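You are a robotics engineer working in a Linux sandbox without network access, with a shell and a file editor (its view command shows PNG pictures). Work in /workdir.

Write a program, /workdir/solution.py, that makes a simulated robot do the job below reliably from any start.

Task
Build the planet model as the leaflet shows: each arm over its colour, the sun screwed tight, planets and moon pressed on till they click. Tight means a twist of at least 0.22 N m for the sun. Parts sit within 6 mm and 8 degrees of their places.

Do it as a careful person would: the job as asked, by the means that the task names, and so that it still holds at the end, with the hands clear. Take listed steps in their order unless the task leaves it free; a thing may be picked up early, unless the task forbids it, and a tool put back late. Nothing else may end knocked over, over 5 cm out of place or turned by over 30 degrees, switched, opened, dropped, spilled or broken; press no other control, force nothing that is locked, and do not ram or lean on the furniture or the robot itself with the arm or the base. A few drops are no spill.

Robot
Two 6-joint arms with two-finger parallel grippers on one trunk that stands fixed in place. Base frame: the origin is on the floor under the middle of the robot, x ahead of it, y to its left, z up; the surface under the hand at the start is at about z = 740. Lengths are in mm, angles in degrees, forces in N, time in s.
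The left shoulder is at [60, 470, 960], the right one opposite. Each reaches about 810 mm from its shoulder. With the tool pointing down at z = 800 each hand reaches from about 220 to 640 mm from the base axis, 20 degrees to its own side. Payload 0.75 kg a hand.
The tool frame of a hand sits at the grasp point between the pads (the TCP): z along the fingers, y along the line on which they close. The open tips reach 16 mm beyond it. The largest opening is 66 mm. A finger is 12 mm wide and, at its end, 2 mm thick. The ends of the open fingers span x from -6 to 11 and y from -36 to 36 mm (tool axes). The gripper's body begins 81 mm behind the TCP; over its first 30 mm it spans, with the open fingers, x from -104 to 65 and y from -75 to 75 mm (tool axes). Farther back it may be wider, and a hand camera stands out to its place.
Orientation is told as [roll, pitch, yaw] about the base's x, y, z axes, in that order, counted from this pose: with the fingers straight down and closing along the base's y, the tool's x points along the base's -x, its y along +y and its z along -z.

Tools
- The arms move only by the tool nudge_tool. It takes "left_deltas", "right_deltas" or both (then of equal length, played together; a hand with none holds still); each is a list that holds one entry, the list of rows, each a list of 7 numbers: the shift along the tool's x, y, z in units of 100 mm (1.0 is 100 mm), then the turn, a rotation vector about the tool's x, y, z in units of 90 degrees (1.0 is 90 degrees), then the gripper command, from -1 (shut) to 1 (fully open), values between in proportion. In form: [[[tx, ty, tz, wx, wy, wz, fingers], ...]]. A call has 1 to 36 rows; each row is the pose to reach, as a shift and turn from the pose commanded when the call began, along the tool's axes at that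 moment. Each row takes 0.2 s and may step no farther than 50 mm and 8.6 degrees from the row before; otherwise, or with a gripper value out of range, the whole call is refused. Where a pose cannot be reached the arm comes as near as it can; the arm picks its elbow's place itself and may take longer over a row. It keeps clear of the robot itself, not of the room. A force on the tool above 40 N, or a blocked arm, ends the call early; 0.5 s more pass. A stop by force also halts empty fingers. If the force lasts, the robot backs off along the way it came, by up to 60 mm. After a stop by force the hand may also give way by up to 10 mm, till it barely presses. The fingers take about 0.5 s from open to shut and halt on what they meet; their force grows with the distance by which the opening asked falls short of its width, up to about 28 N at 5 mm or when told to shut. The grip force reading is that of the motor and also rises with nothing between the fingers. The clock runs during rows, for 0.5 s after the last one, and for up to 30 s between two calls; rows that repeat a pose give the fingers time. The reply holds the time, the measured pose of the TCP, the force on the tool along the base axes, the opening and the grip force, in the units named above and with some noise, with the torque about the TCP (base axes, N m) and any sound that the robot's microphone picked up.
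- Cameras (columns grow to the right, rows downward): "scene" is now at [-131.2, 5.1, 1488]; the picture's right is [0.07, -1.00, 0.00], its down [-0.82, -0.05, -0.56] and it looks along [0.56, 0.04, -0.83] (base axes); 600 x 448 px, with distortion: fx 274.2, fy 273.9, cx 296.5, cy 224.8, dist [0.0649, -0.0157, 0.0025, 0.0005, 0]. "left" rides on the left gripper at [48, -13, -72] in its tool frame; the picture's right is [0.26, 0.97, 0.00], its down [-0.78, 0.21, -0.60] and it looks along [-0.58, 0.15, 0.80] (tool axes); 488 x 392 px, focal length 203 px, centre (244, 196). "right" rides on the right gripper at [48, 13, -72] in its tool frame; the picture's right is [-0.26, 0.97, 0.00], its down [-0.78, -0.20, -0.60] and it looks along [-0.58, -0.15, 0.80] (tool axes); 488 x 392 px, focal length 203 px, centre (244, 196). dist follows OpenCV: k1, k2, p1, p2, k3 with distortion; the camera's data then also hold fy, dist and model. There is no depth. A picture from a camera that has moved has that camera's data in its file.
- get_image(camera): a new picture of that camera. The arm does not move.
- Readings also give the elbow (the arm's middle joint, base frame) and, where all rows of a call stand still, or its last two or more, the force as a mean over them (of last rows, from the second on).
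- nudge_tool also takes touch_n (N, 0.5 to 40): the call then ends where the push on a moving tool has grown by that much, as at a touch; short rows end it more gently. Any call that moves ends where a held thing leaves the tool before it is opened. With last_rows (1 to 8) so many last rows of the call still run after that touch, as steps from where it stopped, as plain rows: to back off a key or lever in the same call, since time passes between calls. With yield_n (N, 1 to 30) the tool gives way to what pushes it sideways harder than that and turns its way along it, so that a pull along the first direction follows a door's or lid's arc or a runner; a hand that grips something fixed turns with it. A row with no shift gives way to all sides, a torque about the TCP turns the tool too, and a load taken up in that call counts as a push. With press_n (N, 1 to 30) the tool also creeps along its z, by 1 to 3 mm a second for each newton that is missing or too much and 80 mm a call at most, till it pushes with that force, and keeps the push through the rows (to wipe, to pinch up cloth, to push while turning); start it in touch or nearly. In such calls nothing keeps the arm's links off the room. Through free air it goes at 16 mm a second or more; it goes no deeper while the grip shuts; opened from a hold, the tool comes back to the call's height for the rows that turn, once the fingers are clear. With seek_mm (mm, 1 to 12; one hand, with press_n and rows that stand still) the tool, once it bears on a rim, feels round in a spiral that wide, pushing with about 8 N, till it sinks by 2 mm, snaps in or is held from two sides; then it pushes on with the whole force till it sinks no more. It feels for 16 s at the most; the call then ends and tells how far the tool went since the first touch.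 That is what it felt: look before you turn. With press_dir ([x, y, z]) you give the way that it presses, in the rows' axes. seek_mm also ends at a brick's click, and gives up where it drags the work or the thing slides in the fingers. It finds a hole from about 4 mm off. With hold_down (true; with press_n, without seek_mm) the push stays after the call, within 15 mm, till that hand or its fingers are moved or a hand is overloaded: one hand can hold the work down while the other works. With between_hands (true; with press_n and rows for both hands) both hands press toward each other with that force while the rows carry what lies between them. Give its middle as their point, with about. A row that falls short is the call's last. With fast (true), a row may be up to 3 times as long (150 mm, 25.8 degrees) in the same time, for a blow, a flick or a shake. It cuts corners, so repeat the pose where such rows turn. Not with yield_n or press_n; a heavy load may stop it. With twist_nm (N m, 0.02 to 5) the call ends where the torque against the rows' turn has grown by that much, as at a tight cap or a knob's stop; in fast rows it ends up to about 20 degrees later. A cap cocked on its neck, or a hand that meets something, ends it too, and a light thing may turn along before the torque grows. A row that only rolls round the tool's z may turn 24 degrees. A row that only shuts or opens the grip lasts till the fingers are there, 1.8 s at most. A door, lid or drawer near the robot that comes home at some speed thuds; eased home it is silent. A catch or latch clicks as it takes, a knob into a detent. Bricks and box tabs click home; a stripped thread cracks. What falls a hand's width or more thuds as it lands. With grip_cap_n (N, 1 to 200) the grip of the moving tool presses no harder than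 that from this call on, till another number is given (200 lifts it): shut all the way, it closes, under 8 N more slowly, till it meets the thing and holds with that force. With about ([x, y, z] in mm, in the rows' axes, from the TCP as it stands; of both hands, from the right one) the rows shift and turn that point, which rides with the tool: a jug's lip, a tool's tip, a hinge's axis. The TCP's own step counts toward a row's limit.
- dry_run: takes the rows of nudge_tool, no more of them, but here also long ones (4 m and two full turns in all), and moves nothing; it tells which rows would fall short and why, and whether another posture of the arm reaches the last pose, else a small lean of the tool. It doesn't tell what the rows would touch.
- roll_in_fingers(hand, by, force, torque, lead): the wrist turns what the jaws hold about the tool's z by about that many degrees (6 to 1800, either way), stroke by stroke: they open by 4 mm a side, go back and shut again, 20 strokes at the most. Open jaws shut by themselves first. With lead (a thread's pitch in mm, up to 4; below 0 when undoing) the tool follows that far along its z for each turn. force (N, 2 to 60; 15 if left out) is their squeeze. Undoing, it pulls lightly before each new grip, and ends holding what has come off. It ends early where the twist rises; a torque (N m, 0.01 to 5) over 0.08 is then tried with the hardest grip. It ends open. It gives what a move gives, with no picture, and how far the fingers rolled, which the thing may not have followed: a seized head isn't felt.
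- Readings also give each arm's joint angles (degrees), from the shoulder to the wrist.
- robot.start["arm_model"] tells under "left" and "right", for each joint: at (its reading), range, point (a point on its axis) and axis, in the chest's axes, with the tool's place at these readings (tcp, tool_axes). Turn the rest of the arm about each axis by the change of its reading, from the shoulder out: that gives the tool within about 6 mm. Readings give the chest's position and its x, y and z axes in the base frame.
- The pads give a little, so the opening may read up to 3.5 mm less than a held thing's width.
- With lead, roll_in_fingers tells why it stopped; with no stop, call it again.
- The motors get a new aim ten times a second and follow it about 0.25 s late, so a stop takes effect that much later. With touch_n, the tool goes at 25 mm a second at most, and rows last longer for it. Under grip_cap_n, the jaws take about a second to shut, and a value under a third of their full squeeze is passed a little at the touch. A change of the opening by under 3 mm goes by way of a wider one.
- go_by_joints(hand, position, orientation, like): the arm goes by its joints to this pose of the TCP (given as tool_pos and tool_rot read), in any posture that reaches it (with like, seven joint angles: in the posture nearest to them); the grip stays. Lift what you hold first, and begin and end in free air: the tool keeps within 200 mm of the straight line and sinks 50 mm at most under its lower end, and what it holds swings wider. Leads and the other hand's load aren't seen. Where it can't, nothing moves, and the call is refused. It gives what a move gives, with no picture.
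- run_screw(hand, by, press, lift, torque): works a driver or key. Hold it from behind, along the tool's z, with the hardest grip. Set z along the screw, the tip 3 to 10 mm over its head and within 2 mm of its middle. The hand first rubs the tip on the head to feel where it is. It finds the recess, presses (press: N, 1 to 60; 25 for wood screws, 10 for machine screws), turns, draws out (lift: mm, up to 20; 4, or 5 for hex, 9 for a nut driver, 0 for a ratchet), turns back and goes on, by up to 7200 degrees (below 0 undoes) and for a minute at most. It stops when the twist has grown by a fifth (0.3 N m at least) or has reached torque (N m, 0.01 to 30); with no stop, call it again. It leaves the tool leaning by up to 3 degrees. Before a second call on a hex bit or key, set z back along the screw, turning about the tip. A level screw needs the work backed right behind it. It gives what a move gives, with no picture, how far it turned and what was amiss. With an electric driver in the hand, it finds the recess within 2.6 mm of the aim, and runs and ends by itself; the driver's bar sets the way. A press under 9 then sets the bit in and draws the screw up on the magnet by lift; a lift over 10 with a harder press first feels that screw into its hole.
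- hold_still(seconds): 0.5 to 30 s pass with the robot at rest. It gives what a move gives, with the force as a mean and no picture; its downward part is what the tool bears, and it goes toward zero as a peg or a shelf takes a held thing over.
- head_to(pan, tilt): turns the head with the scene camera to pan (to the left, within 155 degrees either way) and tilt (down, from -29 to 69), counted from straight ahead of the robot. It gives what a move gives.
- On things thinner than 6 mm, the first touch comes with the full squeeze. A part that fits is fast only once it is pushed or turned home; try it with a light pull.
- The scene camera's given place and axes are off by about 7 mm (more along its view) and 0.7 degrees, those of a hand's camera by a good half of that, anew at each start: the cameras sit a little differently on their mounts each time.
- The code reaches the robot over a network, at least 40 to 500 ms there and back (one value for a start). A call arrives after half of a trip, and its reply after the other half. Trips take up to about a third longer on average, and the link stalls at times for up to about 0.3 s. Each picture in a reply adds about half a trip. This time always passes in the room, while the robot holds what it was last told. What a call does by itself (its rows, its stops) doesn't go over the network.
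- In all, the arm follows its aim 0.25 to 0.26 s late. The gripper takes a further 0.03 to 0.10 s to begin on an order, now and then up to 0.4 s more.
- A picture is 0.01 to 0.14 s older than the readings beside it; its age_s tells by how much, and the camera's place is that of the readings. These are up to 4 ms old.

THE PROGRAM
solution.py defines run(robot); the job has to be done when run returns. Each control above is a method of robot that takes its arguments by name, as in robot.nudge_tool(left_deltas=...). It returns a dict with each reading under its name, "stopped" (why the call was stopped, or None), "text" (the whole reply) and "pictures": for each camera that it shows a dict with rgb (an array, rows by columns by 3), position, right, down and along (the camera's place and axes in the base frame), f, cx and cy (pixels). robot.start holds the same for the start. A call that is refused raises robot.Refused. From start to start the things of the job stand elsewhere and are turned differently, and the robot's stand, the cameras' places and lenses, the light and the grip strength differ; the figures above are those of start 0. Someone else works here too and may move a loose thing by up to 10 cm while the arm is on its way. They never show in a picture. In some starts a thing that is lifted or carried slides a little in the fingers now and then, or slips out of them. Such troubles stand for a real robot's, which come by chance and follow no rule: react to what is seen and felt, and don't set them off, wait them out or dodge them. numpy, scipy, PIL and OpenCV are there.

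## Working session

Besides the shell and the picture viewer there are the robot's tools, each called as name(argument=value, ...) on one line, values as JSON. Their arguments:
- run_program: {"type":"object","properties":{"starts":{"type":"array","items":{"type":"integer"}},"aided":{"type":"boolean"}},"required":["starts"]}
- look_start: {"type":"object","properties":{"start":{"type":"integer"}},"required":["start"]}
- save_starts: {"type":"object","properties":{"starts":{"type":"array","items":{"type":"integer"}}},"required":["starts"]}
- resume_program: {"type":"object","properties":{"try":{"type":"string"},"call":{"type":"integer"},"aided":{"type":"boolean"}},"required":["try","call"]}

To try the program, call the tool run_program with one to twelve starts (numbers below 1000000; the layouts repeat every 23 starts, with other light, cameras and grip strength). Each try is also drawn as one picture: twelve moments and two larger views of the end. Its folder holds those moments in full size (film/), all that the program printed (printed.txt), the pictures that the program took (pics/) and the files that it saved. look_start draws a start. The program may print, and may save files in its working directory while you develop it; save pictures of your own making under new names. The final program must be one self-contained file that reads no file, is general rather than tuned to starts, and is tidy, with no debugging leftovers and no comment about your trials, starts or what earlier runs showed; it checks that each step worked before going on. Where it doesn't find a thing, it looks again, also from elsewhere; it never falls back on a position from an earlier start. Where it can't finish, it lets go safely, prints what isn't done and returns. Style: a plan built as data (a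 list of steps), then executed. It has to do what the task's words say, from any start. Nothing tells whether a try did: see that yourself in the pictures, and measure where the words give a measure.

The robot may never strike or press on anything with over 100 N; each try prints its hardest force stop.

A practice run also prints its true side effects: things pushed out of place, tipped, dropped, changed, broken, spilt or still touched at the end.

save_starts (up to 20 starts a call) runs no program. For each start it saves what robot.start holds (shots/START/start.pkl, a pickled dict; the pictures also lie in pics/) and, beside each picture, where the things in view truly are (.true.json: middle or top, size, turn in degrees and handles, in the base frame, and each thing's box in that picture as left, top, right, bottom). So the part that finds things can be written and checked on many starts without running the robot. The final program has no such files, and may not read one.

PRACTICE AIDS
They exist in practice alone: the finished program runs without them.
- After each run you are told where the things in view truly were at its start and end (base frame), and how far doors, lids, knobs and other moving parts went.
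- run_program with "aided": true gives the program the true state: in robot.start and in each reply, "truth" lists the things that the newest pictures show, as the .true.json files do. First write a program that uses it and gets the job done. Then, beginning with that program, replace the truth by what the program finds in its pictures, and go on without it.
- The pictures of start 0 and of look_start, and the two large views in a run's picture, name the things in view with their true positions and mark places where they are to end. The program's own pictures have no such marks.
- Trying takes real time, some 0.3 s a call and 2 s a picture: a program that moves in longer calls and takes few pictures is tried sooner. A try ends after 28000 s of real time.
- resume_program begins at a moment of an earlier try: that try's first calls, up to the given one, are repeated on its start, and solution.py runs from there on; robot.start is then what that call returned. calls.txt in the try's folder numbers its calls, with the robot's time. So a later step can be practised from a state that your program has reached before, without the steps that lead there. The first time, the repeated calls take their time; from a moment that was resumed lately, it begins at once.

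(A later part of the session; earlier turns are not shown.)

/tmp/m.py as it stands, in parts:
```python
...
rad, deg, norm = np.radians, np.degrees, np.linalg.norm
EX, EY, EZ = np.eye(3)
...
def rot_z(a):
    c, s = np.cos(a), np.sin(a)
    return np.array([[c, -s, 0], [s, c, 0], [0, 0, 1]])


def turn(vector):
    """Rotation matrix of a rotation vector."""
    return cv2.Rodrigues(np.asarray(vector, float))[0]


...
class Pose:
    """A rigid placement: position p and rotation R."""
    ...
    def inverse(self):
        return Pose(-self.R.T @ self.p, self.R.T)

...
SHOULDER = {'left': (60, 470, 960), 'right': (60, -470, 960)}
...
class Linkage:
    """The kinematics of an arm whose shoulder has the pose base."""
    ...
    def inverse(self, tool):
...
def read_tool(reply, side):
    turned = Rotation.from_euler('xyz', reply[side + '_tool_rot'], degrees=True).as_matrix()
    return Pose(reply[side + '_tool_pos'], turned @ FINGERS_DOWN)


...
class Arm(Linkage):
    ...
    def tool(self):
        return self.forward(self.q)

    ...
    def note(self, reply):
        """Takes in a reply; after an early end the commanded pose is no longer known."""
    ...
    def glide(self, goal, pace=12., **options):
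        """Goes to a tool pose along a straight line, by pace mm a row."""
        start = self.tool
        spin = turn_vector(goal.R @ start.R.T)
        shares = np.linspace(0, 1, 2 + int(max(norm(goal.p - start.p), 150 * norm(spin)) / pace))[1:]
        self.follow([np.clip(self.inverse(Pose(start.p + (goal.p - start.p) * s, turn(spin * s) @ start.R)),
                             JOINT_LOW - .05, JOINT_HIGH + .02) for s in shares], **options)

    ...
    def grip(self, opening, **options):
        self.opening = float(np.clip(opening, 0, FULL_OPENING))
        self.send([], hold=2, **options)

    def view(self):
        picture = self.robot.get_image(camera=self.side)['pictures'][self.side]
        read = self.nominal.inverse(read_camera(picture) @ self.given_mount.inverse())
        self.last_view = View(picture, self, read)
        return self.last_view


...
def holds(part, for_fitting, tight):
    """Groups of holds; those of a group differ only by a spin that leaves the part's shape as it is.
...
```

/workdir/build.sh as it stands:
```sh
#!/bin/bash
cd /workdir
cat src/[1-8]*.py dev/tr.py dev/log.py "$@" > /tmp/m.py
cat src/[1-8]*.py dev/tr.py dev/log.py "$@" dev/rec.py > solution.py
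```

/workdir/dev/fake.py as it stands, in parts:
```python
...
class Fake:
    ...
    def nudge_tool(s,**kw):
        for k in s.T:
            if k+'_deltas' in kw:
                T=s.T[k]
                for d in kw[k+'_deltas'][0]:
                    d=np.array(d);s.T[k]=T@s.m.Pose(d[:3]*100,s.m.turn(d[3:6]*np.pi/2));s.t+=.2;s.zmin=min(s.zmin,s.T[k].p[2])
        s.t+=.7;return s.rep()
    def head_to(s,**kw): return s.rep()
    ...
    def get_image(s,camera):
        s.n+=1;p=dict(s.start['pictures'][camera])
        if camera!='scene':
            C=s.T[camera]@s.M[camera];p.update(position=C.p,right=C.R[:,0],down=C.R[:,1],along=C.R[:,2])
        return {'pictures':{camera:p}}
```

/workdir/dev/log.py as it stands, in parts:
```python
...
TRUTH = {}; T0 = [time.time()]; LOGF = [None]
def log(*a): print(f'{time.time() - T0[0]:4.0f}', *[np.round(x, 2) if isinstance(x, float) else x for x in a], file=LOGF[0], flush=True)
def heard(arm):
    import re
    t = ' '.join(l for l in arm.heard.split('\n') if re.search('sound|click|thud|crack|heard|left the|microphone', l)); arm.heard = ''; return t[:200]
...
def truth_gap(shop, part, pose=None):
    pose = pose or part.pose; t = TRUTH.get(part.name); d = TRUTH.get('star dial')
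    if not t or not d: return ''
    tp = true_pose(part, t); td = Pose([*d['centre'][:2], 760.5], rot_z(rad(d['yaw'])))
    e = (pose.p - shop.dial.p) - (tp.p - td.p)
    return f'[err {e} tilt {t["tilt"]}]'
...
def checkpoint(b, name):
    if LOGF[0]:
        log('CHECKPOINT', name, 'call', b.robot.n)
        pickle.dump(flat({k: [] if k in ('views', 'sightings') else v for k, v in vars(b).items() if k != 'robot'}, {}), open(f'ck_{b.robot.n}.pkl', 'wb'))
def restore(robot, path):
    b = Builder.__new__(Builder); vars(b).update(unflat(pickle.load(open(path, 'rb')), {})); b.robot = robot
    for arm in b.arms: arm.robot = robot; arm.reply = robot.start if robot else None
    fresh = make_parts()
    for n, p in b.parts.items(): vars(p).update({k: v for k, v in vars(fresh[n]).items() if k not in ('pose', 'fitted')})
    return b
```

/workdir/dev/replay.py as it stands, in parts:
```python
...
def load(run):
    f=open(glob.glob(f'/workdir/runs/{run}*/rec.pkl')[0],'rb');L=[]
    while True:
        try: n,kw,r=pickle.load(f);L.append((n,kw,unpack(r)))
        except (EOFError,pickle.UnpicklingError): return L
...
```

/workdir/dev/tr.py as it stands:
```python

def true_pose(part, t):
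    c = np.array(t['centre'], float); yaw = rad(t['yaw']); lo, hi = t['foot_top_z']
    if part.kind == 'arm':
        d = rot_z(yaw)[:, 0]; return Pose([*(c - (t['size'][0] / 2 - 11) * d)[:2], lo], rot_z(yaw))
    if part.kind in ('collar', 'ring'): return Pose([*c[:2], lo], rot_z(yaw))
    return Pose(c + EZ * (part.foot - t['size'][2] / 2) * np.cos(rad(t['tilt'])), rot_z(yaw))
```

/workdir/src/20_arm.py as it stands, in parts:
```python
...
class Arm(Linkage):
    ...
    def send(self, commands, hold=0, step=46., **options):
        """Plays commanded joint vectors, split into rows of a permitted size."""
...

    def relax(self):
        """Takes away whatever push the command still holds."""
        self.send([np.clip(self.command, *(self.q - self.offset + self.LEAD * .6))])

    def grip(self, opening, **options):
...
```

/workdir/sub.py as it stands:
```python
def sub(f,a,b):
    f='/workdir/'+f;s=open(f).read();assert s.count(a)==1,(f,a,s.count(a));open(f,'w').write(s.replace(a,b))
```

View /workdir/v/a.png

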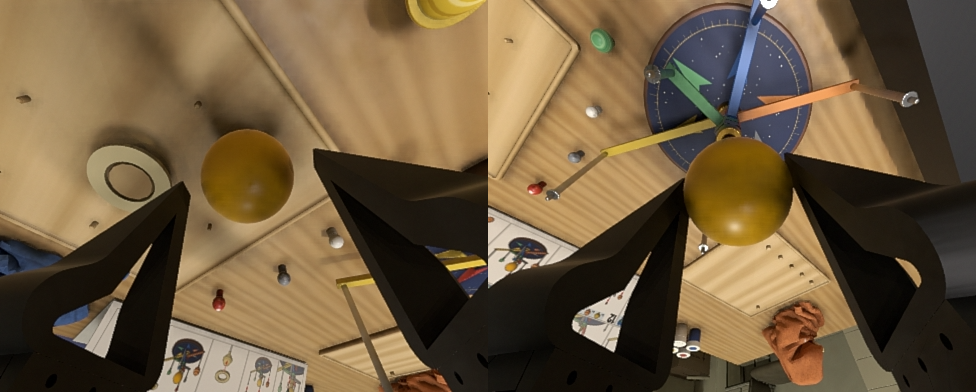

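```bash
cd /workdir; cat > an12.py <<'E'
from rp import *
def leads(run):
    L=load(run);out=[]
    for side in('left','right'):
        K=Linkage(Pose(SHOULDER[side]));C=read_tool(L[0][2],side);qp=K.inverse(C)
        for i,(n,kw,r) in enumerate(L):
            if n=='nudge_tool' and side+'_deltas' in kw:
                rows=np.array(kw[side+'_deltas'][0]);Q=[K.inverse(C)]+[K.inverse(C@Pose(d[:3]*100,turn(d[3:6]*np.pi/2))) for d in rows];C=C@Pose(rows[-1,:3]*100,turn(rows[-1,3:6]*np.pi/2))
                q=K.inverse(read_tool(r,side));Q=deg(np.array(Q));run_=np.zeros(6);sp=np.zeros(6)
                for j in range(6):
                    d=np.diff(Q[:,j]);d=d[abs(d)>1e-3]
                    if len(d):
                        s=np.sign(d[-1]);k=len(d)
                        while k>0 and np.sign(d[k-1])==s:k-=1
                        run_[j]=d[k:].sum();sp[j]=abs(d[-1])
                out.append((side,i,Q[-1]-deg(q),run_,sp,deg(q),norm((read_tool(r,side).p-K.base.p)[:2]),r[side+'_ft_force'][2],len(rows)));qp=q
    return out
if __name__=='__main__':
  for run in('018_start0','018_start24','018_start25','018_start30'):
    O=leads(run)
    for side in('left','right'):
        s=f'{run} {side:5}'
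        for j in range(5):
            for sg in(-1,1):
                v=[o[2][j] for o in O if o[0]==side and o[3][j]*sg>(3 if j==1 else 1.3) and abs(o[7])<7]
                s+=f' {np.median(v):5.2f}±{np.std(v):.2f}'
            s+=' |'
        print(s)
  O=leads('018_start25')
  for side in('left','right'):
    print(side,[(round(o[6]),round(o[2][1],2),round(o[4][1],2)) for o in O if o[0]==side and o[3][1]>2.5 and abs(o[7])<7])
E
python3 an12.py | sed 's/np.float64//g'
```

```text
018_start0 left  -0.13±0.32  0.00±0.43 | -1.49±0.39  0.58±0.33 | -0.56±0.63  0.38±0.34 |  0.10±0.49  0.25±0.75 | -0.15±0.34  0.07±0.39 |
018_start0 right -0.15±0.34  0.13±0.22 | -1.23±0.47  0.59±0.44 | -0.27±0.68  0.40±0.33 | -0.06±0.70  0.20±0.37 | -0.36±0.22  0.06±0.43 |
018_start24 left  -0.14±0.19  0.02±0.31 | -1.30±0.37  0.67±0.42 | -0.46±0.64  0.31±0.37 |  0.34±0.31  0.16±0.26 | -0.33±0.28 -0.02±0.22 |
018_start24 right -0.05±0.25  0.08±0.40 | -1.40±0.42  0.56±0.40 | -0.56±0.48  0.49±0.41 |  0.12±0.62  0.16±0.46 | -0.42±0.31  0.12±0.29 |
018_start25 left  -0.02±0.33 -0.04±0.39 | -1.43±0.47  0.58±0.31 | -0.37±0.57  0.39±0.36 |  0.24±0.48 -0.15±0.58 | -0.32±0.35  0.24±0.34 |
018_start25 right -0.10±0.37  0.13±0.14 | -1.71±0.51  0.51±0.38 | -0.37±0.58  0.56±0.38 |  0.13±0.52  0.57±0.54 | -0.45±0.29  0.06±0.34 |
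018_start30 left  -0.17±0.30  0.00±0.37 | -1.53±0.41  0.57±0.31 | -0.29±0.39  0.33±0.30 |  0.28±0.46  0.11±0.56 | -0.43±0.28  0.20±0.27 |
018_start30 right -0.20±0.31  0.10±0.38 | -1.34±0.52  0.42±0.31 | -0.29±0.46  0.38±0.31 |  0.35±0.70  0.45±0.51 | -0.37±0.30  0.21±0.32 |
left [(572, (0.14), (4.12)), (505, (0.63), (3.04)), (594, (0.34), (1.56)), (546, (0.54), (1.45)), (571, (0.99), (0.15)), (609, (0.48), (1.87)), (586, (0.5), (3.6)), (482, (0.49), (2.39)), (327, (0.25), (2.32)), (510, (-0.53), (5.31)), (660, (0.36), (4.26)), (661, (-0.01), (0.72)), (659, (-0.14), (0.03)), (662, (0.29), (0.03)), (397, (1.04), (0.19)), (397, (0.77), (0.19)), (397, (0.82), (3.17)), (504, (0.26), (1.11)), (517, (0.19), (1.3)), (439, (1.32), (7.54)), (506, (-0.11), (0.81)), (445, (0.62), (5.26)), (388, (0.88), (1.78)), (389, (0.64), (0.08)), (387, (0.66), (0.08)), (523, (0.07), (1.59)), (523, (0.53), (0.02)), (522, (0.69), (0.17)), (491, (0.66), (5.25)), (452, (0.72), (1.55)), (451, (0.78), (0.06)), (523, (0.11), (1.26)), (522, (0.15), (0.02)), (522, (0.66), (0.17)), (392, (0.86), (4.45)), (350, (0.79), (1.88)), (350, (0.91), (0.08)), (350, (0.95), (0.08)), (522, (0.95), (2.56)), (526, (0.11), (0.02)), (524, (0.51), (0.17)), (415, (0.33), (3.89)), (383, (0.63), (3.22)), (385, (0.6), (1.56)), (382, (0.63), (0.07)), (380, (0.65), (0.07)), (525, (0.54), (0.51)), (524, (0.43), (0.02)), (524, (0.54), (0.17)), (555, (0.44), (2.29)), (586, (0.5), (5.16)), (581, (0.7), (0.04)), (527, (0.43), (1.6)), (525, (0.01), (0.02)), (525, (0.53), (0.17)), (341, (0.69), (5.17)), (358, (0.41), (1.59)), (358, (0.57), (1.7)), (358, (0.55), (0.08)), (358, (0.54), (0.08)), (526, (0.61), (0.51)), (525, (0.44), (0.02)), (525, (0.96), (0.17))]
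right [(588, (0.51), (3.27)), (566, (0.88), (2.55)), (605, (0.25), (3.94)), (536, (0.77), (2.43)), (578, (0.73), (0.61)), (595, (0.5), (0.8)), (606, (-0.19), (0.8)), (590, (-0.08), (1.51)), (612, (0.19), (1.41)), (584, (0.85), (3.6)), (480, (0.73), (1.64)), (328, (0.72), (2.32)), (501, (1.58), (5.31)), (568, (-0.02), (5.06)), (568, (0.41), (1.28)), (567, (0.21), (0.04)), (564, (0.57), (0.04)), (570, (-0.17), (0.04)), (567, (0.56), (0.04)), (566, (0.13), (0.04)), (443, (0.64), (2.87)), (442, (0.8), (1.12)), (609, (0.06), (2.45)), (560, (0.43), (1.4)), (560, (0.49), (0.05)), (559, (0.44), (0.05)), (469, (1.17), (1.11)), (453, (1.02), (2.39)), (535, (0.35), (2.39)), (468, (0.81), (3.25)), (438, (1.11), (4.0)), (560, (0.27), (3.77)), (456, (0.98), (0.18)), (456, (0.84), (0.18)), (433, (0.55), (5.41)), (445, (0.57), (1.35)), (446, (0.33), (0.06)), (444, (0.32), (0.06)), (554, (0.02), (1.23)), (553, (0.04), (0.01)), (553, (0.46), (0.18))]
```

```bash
cd /workdir; tail -14 runs/019_start25/calls.txt | head -4; wc -l runs/019_start25/calls.txt; python3 - <<'E'
from sub import sub
sub('dev/log.py',"""    if not t or not d: return ''
    td = Pose([*d['centre'][:2], 760.5], rot_z(rad(d['yaw']))); r =""","""    if not t or not d: return f'[dial {d and d["centre"]} {d and d["yaw"]}]'
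    td = Pose([*d['centre'][:2], 760.5], rot_z(rad(d['yaw']))); r =""")
E
cat > dev/t_sun2.py <<'E'


def run(robot):
    b = restore(robot, '/workdir/runs/019_start25/ck_20.pkl')
    arm, sun = b.arms[1], b.parts['sun']
    z0 = b.dial.p[2] + 94 + sun.foot
    def state(tag):
        r = arm.reply; d = TRUTH.get('star dial'); s = TRUTH.get('sun')
        log(tag, arm.tool.p - b.dial.p, round(deg(arm.q[5]), 1), round(deg(arm.command[5] + arm.offset[5] - arm.q[5]), 1), arm.width, r['right_grasp_force'], arm.force, r['right_torque'], d and (d['centre'], d['yaw']), s and (s['centre'], s['yaw'], s['tilt']), heard(arm))
    def roll(to, pace=20, hold=1, **o):
        a = arm.command.copy(); e = a.copy(); e[5] = rad(to); n = int(abs(to - deg(a[5])) / pace) + 1
        rows = [[0, 0, 0, 0, 0, float((to - deg(a[5])) * k / n / 90), 2 * arm.opening / 66 - 1] for k in [*range(1, n + 1)] + [n] * hold]
        arm.command = e; arm.note(robot.nudge_tool(right_deltas=[rows], **o))
    state('start')
    for to in (50, 100, 150): roll(to); state('first')
    tight = False
    for k in range(9):
        arm.grip(60); state('open'); roll(0); roll(-150)
        arm.grip(0, grip_cap_n=4); state('shut')
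        for to in (-75, 0, 75, 150):
            roll(to); state(f'  {k}')
        if abs(arm.reply['right_torque'][2]) > .12: break
    checkpoint(b, 'seated')
    arm.grip(60); roll(0); arm.grip(0, grip_cap_n=200); state('firm')
    for to in range(3, 100, 3):
        roll(to, hold=2); state('  t')
        if abs(arm.reply['right_torque'][2]) > 1.2: break
    arm.grip(60); state('open'); arm.glide(arm.tool + EZ * 60, hold=2); arm.view(); state('end')
E
./build.sh dev/t_sun2.py
```

```text
343 680.0 s nudge_tool
344 680.1 s get_image
345 741.7 s roll_in_fingers
346 741.9 s get_image
356 runs/019_start25/calls.txt
```

resume_program(try="019_start25", call=344, aided=true)

```text
start 25: the program ran to its end; ended at 876 s after 114 calls; force stops 0; side effects: none; picture: runs/020_start25/film.png
truly, at the start (base frame, mm): star dial middle [567.0, 46.0, 802.0], turned -88.0 degrees; yellow arm middle [513.0, 370.0, 799.0], turned 0.0 degrees; orange arm middle [314.0, -14.0, 785.0], turned -68.0 degrees; red arm middle [501.0, 233.0, 791.0], turned -36.0 degrees; blue arm middle [352.0, 307.0, 780.0], turned -130.0 degrees; green arm middle [466.0, 410.0, 778.0], turned 0.0 degrees; grey arm middle [611.0, 290.0, 774.0], turned -121.0 degrees; planet ring middle [517.0, -266.0, 757.0], turned -91.0 degrees; brass collar middle [416.0, 474.0, 747.0], turned 147.0 degrees; yellow planet middle [320.0, -222.0, 761.0], turned 102.0 degrees; orange planet middle [403.0, -340.0, 770.0], turned 99.0 degrees; red planet middle [609.0, -100.0, 752.0], turned -154.0 degrees; blue planet middle [617.0, -224.0, 760.0], turned 2.0 degrees; white moon middle [444.0, -96.0, 750.0], turned -16.0 degrees; green planet middle [436.0, -58.0, 754.0], turned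 89.0 degrees; grey planet middle [517.0, -83.0, 751.0], turned 109.0 degrees
truly, at the end (base frame, mm): star dial middle [303.0, -15.0, 802.0], turned -158.0 degrees; yellow arm middle [292.0, -92.0, 821.0], turned -98.0 degrees; orange arm middle [311.0, 47.0, 825.0], turned 82.0 degrees; red arm middle [343.0, -46.0, 837.0], turned -38.0 degrees; blue arm middle [261.0, 17.0, 844.0], turned 142.0 degrees; green arm middle [275.0, -26.0, 848.0], turned -158.0 degrees; grey arm middle [324.0, -7.0, 855.0], turned 22.0 degrees; planet ring middle [517.0, -266.0, 757.0], turned -91.0 degrees; brass collar middle [303.0, -15.0, 847.0], turned 72.0 degrees; yellow planet middle [320.0, -222.0, 761.0], turned 102.0 degrees; orange planet middle [403.0, -340.0, 770.0], turned 99.0 degrees; red planet middle [609.0, -100.0, 752.0], turned -154.0 degrees; blue planet middle [617.0, -224.0, 760.0], turned 2.0 degrees; white moon middle [444.0, -96.0, 750.0], turned -16.0 degrees; green planet middle [370.0, -121.0, 754.0], turned -13.0 degrees; grey planet middle [517.0, -83.0, 751.0], turned 109.0 degrees
```

```bash
cd /workdir; cat runs/020_start25/log.txt | cut -c1-200
```

```text
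   0 start [  1.1  -1.3 146.7] -2.4 0.2 50.5 31.8 [-1.5 -1.1  1.1] [-0.2, -0.72, 0.04] None None 
   3 first [  0.3  -0.8 146.4] 49.0 0.5 50.5 30.9 [ 0.5  0.9 -0.6] [0.72, 0.09, 0.03] ([324.0, 16.0, 802.0], -87.0) None 
   7 first [  0.7  -0.1 146.5] 98.9 0.5 50.5 30.8 [-0.8 -0.6 -4.5] [0.44, -0.36, 0.06] ([324.0, 16.0, 802.0], -87.0) None 
  10 first [  1.2  -0.1 146.5] 148.7 0.7 50.5 30.9 [ 0.2  0.4 -1.8] [0.2, -0.34, 0.01] ([323.0, 16.0, 802.0], -87.0) None 
  12 open [  0.7  -0.9 146.3] 149.2 0.3 60.3 0.0 [0.5 0.8 0.3] [0.14, -0.03, 0.02] ([323.0, 16.0, 802.0], -87.0) None 
  17 shut [ -1.2  -2.5 142.4] -150.3 -0.3 51.4 2.7 [-1.2 -2.4  0.2] [0.07, 0.03, 0.01] ([323.0, 16.0, 802.0], -87.0) None 
  20   0 [ -1.6  -0.4 143.6] -76.0 0.5 51.4 3.6 [0.6 1.4 0.1] [0.0, 0.07, 0.07] ([324.0, 15.0, 803.0], -87.0) None 
  23   0 [  5.9  -4.7 143.8] -1.1 0.6 51.4 3.5 [ 2.6 -2.6  0.7] [0.12, 0.02, 0.04] ([327.0, 10.0, 802.0], -92.0) None 
  26   0 [  6.7  -7.5 144.2] 74.0 0.4 51.4 3.9 [-0.5 -7.6  0.3] [0.08, -0.11, 0.04] ([327.0, 10.0, 802.0], -92.0) None 
  29   0 [  4.5  -5.4 143.9] 149.0 0.5 51.4 3.8 [-1.  -7.6 -0.1] [0.12, -0.07, 0.05] ([327.0, 10.0, 802.0], -92.0) None 
  32 open [  5.   -5.6 142.7] 148.9 0.5 60.5 0.1 [2.5 4.9 1.8] [-0.1, 0.09, -0.01] ([327.0, 10.0, 802.0], -92.0) None 
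  42 shut [  5.   -6.8 143.5] -150.6 0.0 51.2 3.8 [ 1.5 -2.9  0.9] [-0.1, 0.0, 0.04] ([327.0, 10.0, 802.0], -92.0) None 
  45   1 [  4.3  -6.5 143.4] -76.0 0.4 51.3 4.5 [-1.3 -6.1  0.3] [0.11, -0.16, 0.07] ([326.0, 10.0, 802.0], -92.0) None 
  48   1 [  4.7  -5.2 143.6] -0.7 0.2 51.3 3.8 [4.3 2.9 4.9] [-0.14, 0.07, 0.05] ([326.0, 10.0, 802.0], -92.0) None 
  51   1 [  5.6  -6.5 143.9] 73.7 0.7 51.3 4.0 [-1.7 -8.4 -0.6] [0.05, -0.1, 0.06] ([326.0, 10.0, 802.0], -92.0) None 
  54   1 [  3.6  -5.5 142.9] 149.1 0.4 51.4 4.1 [3.9 2.5 2.7] [-0.14, 0.01, 0.01] ([326.0, 10.0, 802.0], -92.0) None 
  56 open [  3.8  -5.5 141.6] 149.1 0.4 60.1 0.1 [2.6 4.5 0.8] [-0.1, 0.08, 0.0] ([326.0, 10.0, 802.0], -92.0) None 
  66 shut [  5.2  -5.9 142.7] -150.5 -0.1 51.3 3.7 [5.  3.2 4.5] [-0.19, 0.03, 0.0] ([326.0, 10.0, 802.0], -92.0) None 
  69   2 [  4.4  -7.1 142.5] -76.0 0.5 51.3 3.5 [ -3.3 -11.6   0.8] [0.08, -0.13, 0.06] ([326.0, 10.0, 802.0], -92.0) None 
  72   2 [  3.8  -6.1 142.8] -1.0 0.4 51.3 4.4 [ 0.5 -4.5  0.1] [-0.07, 0.06, 0.05] ([326.0, 10.0, 802.0], -92.0) None 
  75   2 [  4.6  -6.3 142.8] 74.3 0.2 51.5 4.0 [ 0.6 -2.9  0.6] [0.06, 0.03, 0.07] ([326.0, 10.0, 802.0], -92.0) None 
  78   2 [  2.3  -5.3 142.9] 148.9 0.6 51.2 3.5 [-3.1 -7.6 -4.1] [0.09, -0.05, 0.05] ([325.0, 11.0, 802.0], -94.0) None 
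  80 open [  1.9  -5.  142.4] 148.9 0.6 60.3 0.0 [-0.4  1.8  0.2] [-0.01, -0.06, -0.02] ([325.0, 11.0, 802.0], -94.0) None 
  88 shut [  2.7  -5.2 142.5] -150.6 0.1 51.0 3.8 [-2.1 -6.8  0.3] [0.1, -0.08, -0.02] ([325.0, 11.0, 802.0], -94.0) None 
  91   3 [  2.7  -5.6 142.6] -76.3 0.7 51.1 3.6 [0.5 0.2 4.2] [-0.11, 0.08, 0.06] ([324.0, 11.0, 802.0], -94.0) None 
  93   3 [  2.3  -5.  142.6] -0.9 0.4 51.1 4.5 [3.5 2.5 4.1] [-0.14, 0.06, 0.02] ([324.0, 11.0, 802.0], -94.0) None 
  97   3 [  2.6  -5.4 142.4] 74.1 0.4 51.1 3.5 [4.3 4.2 5.6] [-0.19, 0.12, 0.04] ([324.0, 11.0, 802.0], -94.0) None 
 102   3 [  2.   -5.2 141.8] 148.9 0.6 51.0 4.0 [3.8 3.4 3.7] [-0.12, 0.03, 0.05] ([324.0, 12.0, 802.0], -94.0) None 
 107 open [  2.4  -5.1 140.4] 148.8 0.6 60.4 0.0 [3.4 6.1 1.3] [-0.08, 0.06, 0.0] ([324.0, 12.0, 802.0], -94.0) None 
 119 shut [  5.   -3.5 146. ] -150.6 0.0 51.3 3.8 [ 0.6 -2.7  0.6] [0.1, 0.02, -0.01] ([324.0, 12.0, 802.0], -94.0) None 
 125   4 [  4.7  -6.7 144.2] -76.2 0.6 51.3 3.9 [-0.8 -4.   2.2] [-0.2, 0.12, 0.09] ([324.0, 12.0, 803.0], -94.0) None 
 130   4 [  1.   -3.5 144.6] -0.8 0.2 51.3 4.6 [-4.1 -9.9  0.9] [0.09, 0.03, 0.02] ([323.0, 13.0, 802.0], -95.0) None 
 136   4 [  3.4  -4.3 144.3] 73.9 0.5 51.5 3.9 [ 0.2 -3.7  0.9] [0.1, -0.05, 0.12] ([323.0, 13.0, 802.0], -95.0) None 
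 142   4 [  0.7  -3.6 141.5] 148.7 0.7 51.2 4.2 [2.4 3.2 3.8] [-0.15, 0.05, 0.04] ([323.0, 13.0, 802.0], -95.0) None 
 145 open [  0.6  -3.9 140.2] 149.0 0.5 60.2 0.0 [4.2 6.9 2.2] [-0.08, 0.08, 0.0] ([323.0, 13.0, 802.0], -95.0) None 
 156 shut [  1.4  -3.4 141.5] -150.6 0.0 51.2 4.5 [-0.8 -2.3 -0.7] [0.05, -0.11, 0.04] ([323.0, 13.0, 802.0], -95.0) None 
 161   5 [  1.4  -4.7 140.7] -75.8 0.3 51.3 4.6 [2.9 4.4 4.2] [-0.16, 0.07, 0.06] ([323.0, 13.0, 802.0], -95.0) None 
 167   5 [  0.4  -4.1 140.7] -1.1 0.5 51.2 4.1 [ 0.  -1.8 -0.3] [-0.05, 0.06, 0.04] ([323.0, 13.0, 802.0], -95.0) None 
 173   5 [  0.9  -4.  140.3] 74.2 0.3 51.2 4.4 [2.9 2.7 2.3] [-0.22, 0.07, 0.05] ([323.0, 13.0, 802.0], -95.0) None 
 179   5 [  0.5  -4.1 139.6] 149.1 0.3 51.2 3.7 [1.6 1.3 0.3] [-0.12, 0.14, 0.06] ([323.0, 13.0, 802.0], -95.0) None 
 181 open [  0.8  -3.1 139.5] 149.2 0.3 60.2 0.1 [1.1 2.9 0.3] [-0.1, 0.01, -0.04] ([323.0, 13.0, 802.0], -95.0) None 
 190 shut [  0.9  -3.7 141.7] -150.4 -0.1 51.1 2.9 [ 1.3 -0.2  0.5] [0.02, 0.06, -0.03] ([323.0, 13.0, 802.0], -95.0) None 
 196   6 [  1.1  -4.2 142.2] -76.3 0.7 51.4 3.5 [-0.6 -3.5  0.7] [-0.01, -0.04, 0.07] ([323.0, 13.0, 802.0], -95.0) None 
 203   6 [  0.5  -4.  142.9] -1.2 0.6 51.4 2.8 [-0.8 -3.3  0.3] [-0.08, 0.06, 0.09] ([323.0, 13.0, 802.0], -95.0) None 
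 210   6 [  0.8  -3.8 144.2] 74.1 0.3 51.6 3.3 [ 0.6 -1.9  1.5] [-0.17, 0.0, 0.06] ([323.0, 13.0, 802.0], -95.0) None 
 217   6 [  0.6  -3.4 144.4] 149.1 0.4 51.2 3.2 [-2.7 -5.1 -2.4] [0.07, -0.06, 0.03] ([323.0, 13.0, 802.0], -95.0) None 
 222 open [ -0.1  -3.3 144.1] 149.1 0.4 60.4 0.0 [0.4 1.9 0.2] [-0.01, -0.01, -0.01] ([323.0, 13.0, 802.0], -95.0) None 
 233 shut [  1.8  -3.  142.8] -150.6 0.0 51.6 2.6 [2.6 4.2 2.9] [-0.15, 0.06, 0.0] ([323.0, 13.0, 802.0], -95.0) None 
 240   7 [  1.9  -4.6 143. ] -76.2 0.6 51.6 3.2 [1.9 1.5 4.7] [-0.23, 0.08, 0.02] ([323.0, 13.0, 802.0], -95.0) None 
 247   7 [  0.7  -3.3 144. ] -1.0 0.5 51.6 3.7 [-2.4 -9.4  0.9] [0.14, -0.05, 0.1] ([323.0, 13.0, 802.0], -95.0) None 
 253   7 [  2.4  -4.3 141.7] 74.1 0.4 52.0 4.8 [4.9 5.6 5.7] [-0.22, 0.07, 0.0] ([323.0, 13.0, 802.0], -95.0) None 
 259   7 [  0.3  -2.7 140.9] 148.8 0.7 51.4 3.5 [3.6 4.2 1.9] [-0.15, 0.03, 0.07] ([323.0, 13.0, 802.0], -95.0) None 
 264 open [  0.6  -3.  139.3] 148.8 0.7 60.6 0.1 [3.4 4.3 1.5] [-0.09, 0.06, -0.01] ([323.0, 13.0, 802.0], -95.0) None 
 273 shut [  1.3  -3.4 143.6] -150.5 -0.1 51.5 2.8 [2.2 1.5 2.7] [-0.08, 0.05, 0.02] ([323.0, 13.0, 802.0], -95.0) None 
 279   8 [  1.4  -4.6 140.4] -76.1 0.6 51.5 2.9 [2.3 4.8 2.5] [-0.15, 0.04, 0.07] ([323.0, 13.0, 802.0], -95.0) None 
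 284   8 [  1.2  -3.6 142.8] -1.2 0.7 51.5 2.7 [ 0.8 -0.8  0. ] [-0.01, -0.01, 0.1] ([323.0, 12.0, 802.0], -97.0) None 
 290   8 [  4.3  -5.8 142.6] 73.8 0.6 51.5 3.6 [ 1.1 -1.9  0.9] [-0.16, 0.02, 0.09] ([323.0, 12.0, 802.0], -97.0) None 
 297   8 [ -7.   -1.4 142.1] 148.6 0.8 47.3 3.0 [-7.4 -7.8 -1.4] [0.07, -0.04, 0.15] ([312.0, 38.0, 803.0], -113.0) None 
 297 CHECKPOINT seated call 75
 310 firm [  9.5  -0.2 158.7] -0.2 -0.3 0.0 23.7 [6.3 4.4 5.5] [0.02, 0.08, -0.05] ([313.0, 15.0, 819.0], -124.0) None 
 313   t [ 10.   -1.9 158.8] 2.4 0.0 0.0 23.6 [ 3.2 -1.3  4.3] [0.09, 0.06, -0.02] ([314.0, 13.0, 819.0], -126.0) None 
 316   t [ 12.   -3.3 157.7] 4.9 0.6 0.0 23.2 [8.6 3.  5.8] [-0.01, 0.09, 0.0] ([315.0, 12.0, 819.0], -128.0) None 
 320   t [ 15.4  -5.2 156.4] 8.2 0.2 0.0 24.0 [12.3  8.   8. ] [-0.13, 0.2, 0.03] ([316.0, 10.0, 817.0], -130.0) None 
 323   t [ 15.9  -5.6 156.1] 10.8 0.7 0.0 24.3 [11.1  5.7  6.5] [0.01, 0.04, -0.01] ([317.0, 9.0, 817.0], -131.0) None 
 326   t [ 16.1  -6.4 155.7] 14.1 0.3 0.0 24.2 [11.2  3.6  5.6] [-0.03, 0.16, -0.01] ([317.0, 7.0, 817.0], -133.0) None 
 329   t [ 15.8  -7.6 156. ] 16.9 0.5 0.0 23.7 [ 5.6 -4.9  2.5] [0.1, -0.05, 0.01] ([317.0, 6.0, 817.0], -134.0) None 
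 332   t [ 16.3  -7.1 155.6] 20.3 0.2 0.0 23.5 [10.1  3.2  5.2] [-0.03, 0.16, -0.01] ([317.0, 7.0, 816.0], -134.0) None 
 335   t [ 16.3  -7.5 155.6] 23.2 0.3 0.0 23.4 [ 5.9 -5.3  2.6] [0.13, 0.05, 0.04] ([317.0, 7.0, 816.0], -134.0) None 
 338   t [ 17.2  -7.9 154.9] 26.1 0.3 0.0 24.1 [ 8.1 -1.1  4. ] [0.09, -0.06, 0.07] ([317.0, 7.0, 816.0], -134.0) None 
 342   t [ 17.5  -8.2 154.7] 29.0 0.4 0.0 23.6 [9.5 0.1 4.1] [0.08, -0.04, 0.04] ([317.0, 7.0, 816.0], -134.0) None 
 345   t [ 17.8  -8.7 154.6] 31.8 0.7 0.0 23.9 [ 9.4 -0.3  5.2] [0.08, -0.03, 0.04] ([317.0, 7.0, 815.0], -134.0) None 
 348   t [ 18.1  -9.  154.4] 35.2 0.2 0.0 23.8 [10.3  0.2  5.3] [0.03, 0.1, 0.05] ([317.0, 7.0, 815.0], -134.0) None 
 351   t [ 17.7  -9.6 154.5] 38.2 0.2 0.0 24.0 [ 9.4 -1.2  3.7] [-0.14, 0.04, 0.01] ([317.0, 7.0, 815.0], -134.0) None 
 355   t [ 17.8  -9.4 154.3] 41.2 0.2 0.0 24.0 [ 8.6 -0.7  3.7] [-0.14, 0.06, 0.0] ([317.0, 8.0, 815.0], -134.0) None 
 357   t [ 18.   -9.1 154.1] 44.0 0.5 0.0 24.0 [ 9.1 -1.6  3.9] [-0.09, 0.08, 0.01] ([317.0, 8.0, 815.0], -134.0) None 
 361   t [ 17.6  -8.9 154.1] 47.1 0.3 0.0 24.1 [ 8.6 -2.   4.3] [-0.03, 0.07, 0.02] ([317.0, 9.0, 815.0], -133.0) None 
 364   t [ 18.5  -8.4 153.6] 50.5 -0.1 0.0 24.0 [13.   3.6  7.3] [-0.07, 0.1, 0.02] ([318.0, 10.0, 815.0], -133.0) None 
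 369   t [ 18.3  -8.8 153.4] 53.2 0.3 0.0 24.0 [ 5.9 -5.8  2.3] [0.09, -0.03, 0.01] ([317.0, 10.0, 815.0], -133.0) None 
 373   t [ 17.6  -9.7 153.7] 56.2 0.2 0.0 23.8 [ 4.7 -8.3 -0.7] [0.13, -0.06, 0.01] ([317.0, 10.0, 815.0], -133.0) None 
 377   t [ 17.6  -9.6 153.6] 59.3 0.1 0.0 24.2 [ 8.  -3.1  2.5] [0.0, -0.03, 0.07] ([317.0, 10.0, 815.0], -133.0) None 
 382   t [ 17.7  -9.5 153.4] 62.1 0.3 0.0 23.1 [ 8.2 -1.9  5.1] [-0.05, 0.01, -0.05] ([317.0, 10.0, 815.0], -133.0) None 
 385   t [ 17.9  -9.2 153.2] 65.2 0.2 0.0 23.7 [ 9.2 -1.7  4.1] [-0.12, 0.03, 0.0] ([317.0, 11.0, 814.0], -133.0) None 
 389   t [ 18.   -9.4 153.2] 68.0 0.4 0.0 23.6 [ 8.4 -3.3  2.8] [0.0, 0.01, 0.02] ([317.0, 11.0, 814.0], -133.0) None 
 393   t [ 18.   -9.4 153.1] 71.2 0.3 0.0 24.1 [ 8.  -2.   2.7] [-0.09, 0.0, -0.01] ([317.0, 11.0, 814.0], -133.0) None 
 397   t [ 18.1  -9.4 153. ] 74.2 0.2 0.0 24.0 [ 7.9 -2.7  2.6] [-0.07, 0.02, 0.0] ([317.0, 12.0, 814.0], -133.0) None 
 401   t [ 18.1  -9.4 152.9] 77.1 0.4 0.0 23.7 [ 7.  -3.4  3.3] [-0.04, -0.02, 0.02] ([317.0, 12.0, 814.0], -133.0) None 
 406   t [ 18.4  -9.  152.4] 80.0 0.5 0.0 23.9 [12.   2.2  6.3] [-0.05, 0.11, 0.02] ([317.0, 12.0, 814.0], -133.0) None 
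 410   t [ 19.4 -10.1 151.8] 83.2 0.2 0.0 24.0 [10.3 -2.2  5.1] [0.13, 0.03, 0.1] ([318.0, 12.0, 813.0], -133.0) None 
 415   t [ 19.6 -10.4 151.6] 86.0 0.5 0.0 23.7 [ 9.2 -3.   4.4] [0.15, 0.0, 0.07] ([317.0, 12.0, 813.0], -133.0) None 
 418   t [ 19.2 -11.1 151.6] 89.2 0.2 0.0 24.2 [ 6.6 -6.8  1.7] [0.14, -0.04, 0.06] ([317.0, 11.0, 813.0], -134.0) None 
 422   t [ 19.9 -11.6 151.4] 92.0 0.4 0.0 23.5 [12.8  1.7  7.8] [-0.1, 0.13, 0.11] ([317.0, 12.0, 813.0], -134.0) None 
 425   t [ 19.9 -12.1 151.4] 95.1 0.4 0.0 23.3 [10.7 -2.4  5.2] [-0.12, 0.12, 0.08] ([317.0, 12.0, 813.0], -134.0) None 
 428   t [ 20.2 -12.  151.4] 97.8 0.6 0.0 23.6 [10.2 -2.   6.5] [-0.08, 0.05, 0.09] ([317.0, 12.0, 813.0], -134.0) None 
 436 open [ 31.4 -17.7 155. ] 97.7 0.8 59.3 0.1 [5.2 0.2 2.5] [0.0, 0.06, 0.11] ([303.0, -15.0, 802.0], -158.0) None 
 441 end [ 29.6 -17.9 202.7] 97.1 -0.1 59.6 0.0 [-5.9 -9.6 -3.2] [0.1, -0.03, -0.02] ([303.0, -15.0, 802.0], -158.0) None 
 441 real 441 {'nudge_tool': 440, 'get_image': 1} calls 114
```

```bash
cd /workdir; python3 - <<'E'
from rp import *
b=restore(None,'runs/019_start25/ck_20.pkl');a=b.arms[1];print('offset',deg(a.offset),a.mount.p-a.given_mount.p,'cmd',deg(a.command))
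L=load('020_start25')
for i,(n,kw,r) in enumerate(L[:22]):
    a.reply=r;print(i,deg(a.command-a.q+a.offset)[:5],round(deg(a.q[5])),a.tool.p-b.dial.p,deg(a.tool.R[:2,2]),r['right_gripper_width'],r['right_ft_force'])
E
ls runs/020_start25/film
```

```text
offset [-0.42  0.19  0.07  1.42 -0.35 -0.56] [ 6.59 -1.48  0.06] cmd [61.68 44.78 47.5  -0.42 87.63 -1.71]
0 [-0.12 -1.42  0.61  0.53 -0.54] -2 [  1.07  -1.33 146.72] [-0.83 -0.76] 50.5 [-1.5, -1.1, 1.1]
1 [ 0.05 -1.16  0.06 -0.21  0.01] 49 [  0.29  -0.81 146.39] [-1.35 -0.18] 50.5 [0.5, 0.9, -0.6]
2 [ 0.03 -1.13  0.03 -0.14  0.27] 99 [  0.69  -0.11 146.49] [-1.16  0.01] 50.5 [-0.8, -0.6, -4.5]
3 [ 0.03 -1.13  0.03 -0.01  0.34] 149 [  1.19  -0.12 146.48] [-1.02  0.01] 50.5 [0.2, 0.4, -1.8]
4 [-0.03 -1.13 -0.02  0.14  0.12] 149 [  0.68  -0.92 146.26] [-1.02 -0.29] 60.3 [0.5, 0.8, 0.3]
5 [ 0.   -1.05 -1.06 -0.13  0.54] 0 [ -1.03  -2.82 141.58] [-1.51 -0.65] 60.3 [-2.0, -2.8, -1.3]
6 [ 0.02 -1.05 -0.92 -0.16  0.35] -150 [ -1.03  -2.92 142.38] [-1.56 -0.67] 60.3 [0.4, 0.9, -0.6]
7 [-0.07 -1.09 -0.84 -0.02  0.35] -150 [ -1.23  -2.52 142.37] [-1.42 -0.71] 51.4 [-1.2, -2.4, 0.2]
8 [-0.2  -1.06 -0.67 -0.06  0.63] -76 [ -1.62  -0.42 143.57] [-1.22 -0.27] 51.4 [0.6, 1.4, 0.1]
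9 [ 0.5  -1.07 -0.59  0.5   0.49] -1 [  5.88  -4.73 143.84] [-0.78 -0.58] 51.4 [2.6, -2.6, 0.7]
10 [ 0.6  -1.13 -0.42  0.79 -0.27] 74 [  6.66  -7.53 144.21] [-0.84 -1.29] 51.4 [-0.5, -7.6, 0.3]
11 [ 0.49 -1.19 -0.38  0.27 -0.08] 149 [  4.47  -5.42 143.85] [-1.2  -0.89] 51.4 [-1.0, -7.6, -0.1]
12 [ 0.56 -1.14 -0.7   0.22  0.28] 149 [  4.98  -5.62 142.66] [-1.2  -0.79] 60.5 [2.5, 4.9, 1.8]
13 [ 0.23 -1.08 -0.64  0.08  0.15] 0 [  1.67  -4.02 143.46] [-1.33 -0.74] 60.3 [0.0, -0.5, 0.3]
14 [ 0.14 -1.17 -0.5   0.29  0.03] -150 [  1.57  -3.92 143.34] [-1.18 -0.91] 60.4 [-2.5, -5.5, -1.5]
15 [ 0.54 -1.24 -0.35  0.46 -0.38] -151 [  4.96  -6.82 143.53] [-1.2  -1.26] 51.2 [1.5, -2.9, 0.9]
16 [ 0.53 -1.15 -0.55  0.25 -0.2 ] -76 [  4.27  -6.52 143.35] [-1.35 -1.1 ] 51.3 [-1.3, -6.1, 0.3]
17 [ 0.49 -1.31 -0.2   0.29 -0.16] -1 [  4.68  -5.22 143.55] [-1.2  -0.92] 51.3 [4.3, 2.9, 4.9]
18 [ 0.56 -1.32 -0.11  0.51 -0.46] 74 [  5.57  -6.52 143.93] [-1.12 -1.22] 51.3 [-1.7, -8.4, -0.6]
19 [ 0.47 -1.16 -0.63  0.1   0.04] 149 [  3.57  -5.52 142.86] [-1.41 -0.89] 51.4 [3.9, 2.5, 2.7]
20 [ 0.49 -1.21 -0.77  0.1   0.23] 149 [  3.78  -5.52 141.57] [-1.4  -0.89] 60.1 [2.6, 4.5, 0.8]
21 [ 0.13 -1.13 -0.85  0.08  0.2 ] 0 [  0.47  -4.12 141.96] [-1.43 -0.92] 60.2 [-2.6, -5.4, -2.2]
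00_646s.png
01_680s.png
02_680s.png
03_718s.png
04_718s.png
05_757s.png
06_757s.png
07_798s.png
08_798s.png
09_840s.png
10_840s.png
11_876s.png
```

View /workdir/runs/020_start25/film.png

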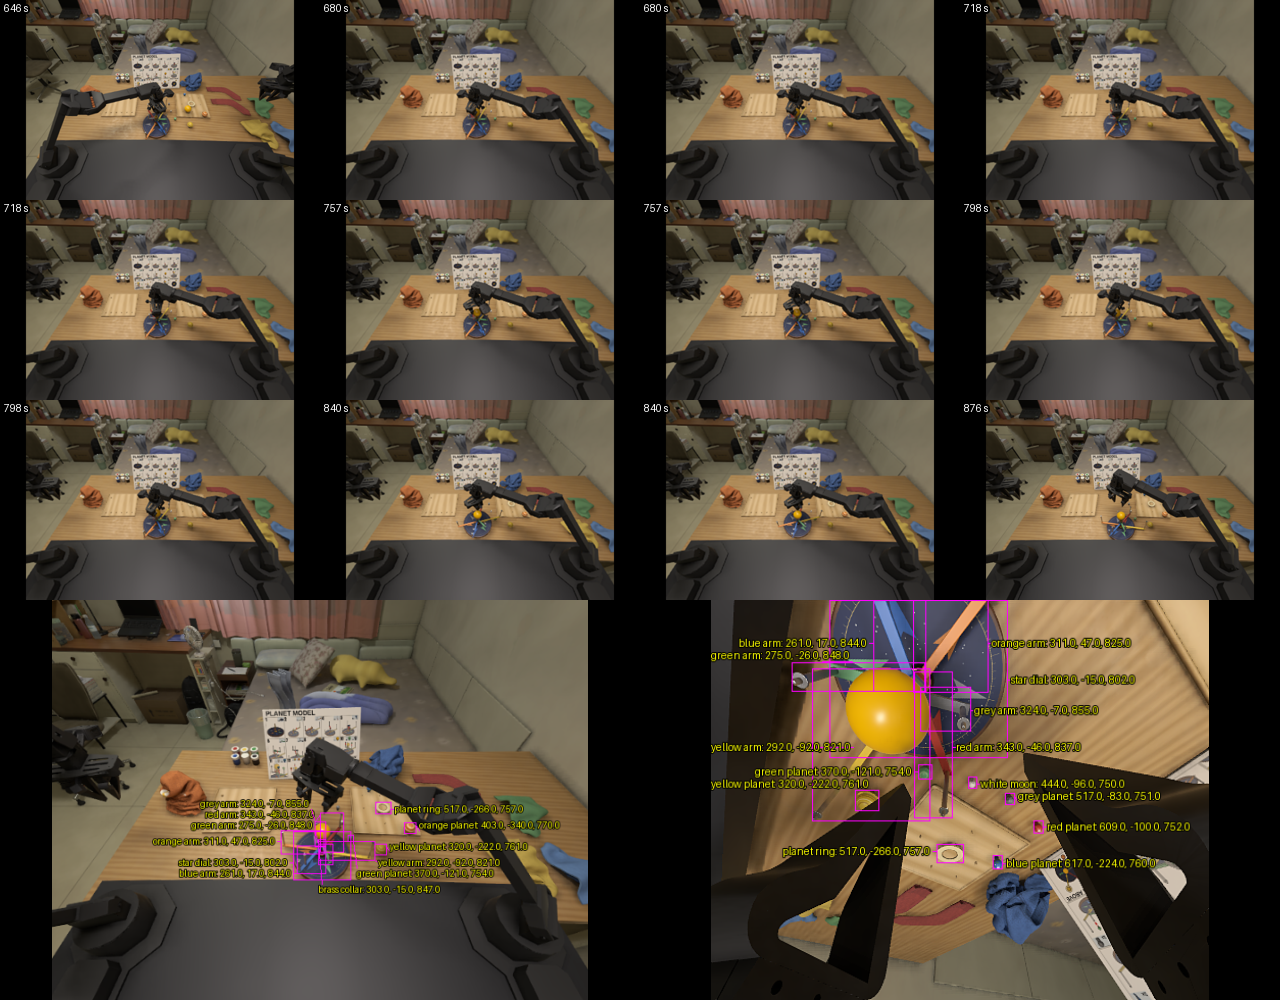

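```bash
cd /workdir; python3 - <<'E'
from sub import sub
sub('src/20_arm.py','''    def relax(self):
        """Takes away whatever push the command still holds."""
        self.send([np.clip(self.command, *(self.q - self.offset + self.LEAD * .6))])
''','''    def bearing_down(self, push):
        """The command that leaves the arm where it is, pushing down on what it touches."""
        give = self.give(self.q, -EZ * push)
        return (self.q - self.offset + self.LEAD.mean(0) + give
                + np.tanh(give / rad(.1)) * (self.LEAD[1] - self.LEAD[0]) / 2)

    def relax(self):
        """Takes away whatever push the command still holds."""
        self.send([self.bearing_down(0)])
''')
E
cat > dev/t_sun2.py <<'E'


def run(robot):
    b = restore(robot, '/workdir/runs/019_start25/ck_20.pkl')
    arm, sun = b.arms[1], b.parts['sun']
    robot.head_to(pan=150, tilt=-20); robot.get_image(camera='scene'); arm.view()
    def state(tag):
        r = arm.reply; d = TRUTH.get('star dial'); s = TRUTH.pop('sun', None)
        log(tag, arm.tool.p - b.dial.p, round(deg(arm.q[5])), deg(arm.command + arm.offset - arm.q), arm.width, arm.force, r['right_torque'][2], d and (d['centre'], d['yaw']), s and (s['centre'][2], s['yaw'], s['tilt']), heard(arm), r['stopped'] or '')
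    def roll(to, pace=20, hold=1, **o):
        a = arm.command.copy(); e = a.copy(); e[5] = rad(to); n = int(abs(to - deg(a[5])) / pace) + 1
        rows = [[0, 0, 0, 0, 0, float((to - deg(a[5])) * k / n / 90), 2 * arm.opening / 66 - 1] for k in [*range(1, n + 1)] + [n] * hold]
        arm.command = e; arm.reply = robot.nudge_tool(right_deltas=[rows], **o); arm.heard += arm.reply['text']
        if arm.reply['stopped']: arm.command[5] = arm.q[5] - arm.offset[5]
        return arm.reply['stopped']
    state('start')
    for k in range(14):
        arm.send([arm.bearing_down(8)])
        stop = roll(120, 15, twist_nm=.15); state(f'  {k}')
        if stop: break
        arm.relax(); arm.grip(60); roll(-120); state('open'); arm.grip(0)
    checkpoint(b, 'seated')
    arm.send([], hold=2); state('hold')
    arm.relax(); state('relaxed'); arm.grip(60); roll(-30); state('open'); arm.grip(0); arm.send([arm.bearing_down(12)]); state('firm')
    for to in range(-28, 40, 2):
        roll(to, hold=1); state('  t')
        if abs(arm.reply['right_torque'][2]) > 1.2: break
    arm.relax(); arm.grip(60); state('open'); arm.glide(arm.tool + EZ * 60, hold=2); arm.view(); state('end')
E
./build.sh dev/t_sun2.py
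```

```text
(no output)
```

resume_program(try="019_start25", call=344, aided=true)

```text
start 25: the program ran to its end; ended at 811 s after 85 calls; force stops 0; side effects: none; picture: runs/021_start25/film.png
truly, at the start (base frame, mm): star dial middle [567.0, 46.0, 802.0], turned -88.0 degrees; yellow arm middle [513.0, 370.0, 799.0], turned 0.0 degrees; orange arm middle [314.0, -14.0, 785.0], turned -68.0 degrees; red arm middle [501.0, 233.0, 791.0], turned -36.0 degrees; blue arm middle [352.0, 307.0, 780.0], turned -130.0 degrees; green arm middle [466.0, 410.0, 778.0], turned 0.0 degrees; grey arm middle [611.0, 290.0, 774.0], turned -121.0 degrees; planet ring middle [517.0, -266.0, 757.0], turned -91.0 degrees; brass collar middle [416.0, 474.0, 747.0], turned 147.0 degrees; yellow planet middle [320.0, -222.0, 761.0], turned 102.0 degrees; orange planet middle [403.0, -340.0, 770.0], turned 99.0 degrees; red planet middle [609.0, -100.0, 752.0], turned -154.0 degrees; blue planet middle [617.0, -224.0, 760.0], turned 2.0 degrees; white moon middle [444.0, -96.0, 750.0], turned -16.0 degrees; green planet middle [436.0, -58.0, 754.0], turned 89.0 degrees; grey planet middle [517.0, -83.0, 751.0], turned 109.0 degrees
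truly, at the end (base frame, mm): star dial middle [323.0, 18.0, 802.0], turned -85.0 degrees; yellow arm middle [393.0, -15.0, 821.0], turned -26.0 degrees; orange arm middle [266.0, 45.0, 825.0], turned 155.0 degrees; red arm middle [364.0, 47.0, 837.0], turned 35.0 degrees; blue arm middle [279.0, -13.0, 843.0], turned -145.0 degrees; green arm middle [325.0, -13.0, 848.0], turned -85.0 degrees; grey arm middle [321.0, 40.0, 856.0], turned 94.0 degrees; planet ring middle [517.0, -266.0, 757.0], turned -91.0 degrees; yellow planet middle [320.0, -222.0, 761.0], turned 102.0 degrees; white moon middle [444.0, -96.0, 750.0], turned -16.0 degrees; green planet middle [370.0, -121.0, 754.0], turned -13.0 degrees; sun middle [323.0, 18.0, 888.0], turned 149.0 degrees; parts board middle [517.0, -266.0, 749.0], turned -91.0 degrees; parts board middle [517.0, 311.0, 746.0], turned -89.0 degrees; orange t-shirt middle [577.0, 565.0, 777.0]
```

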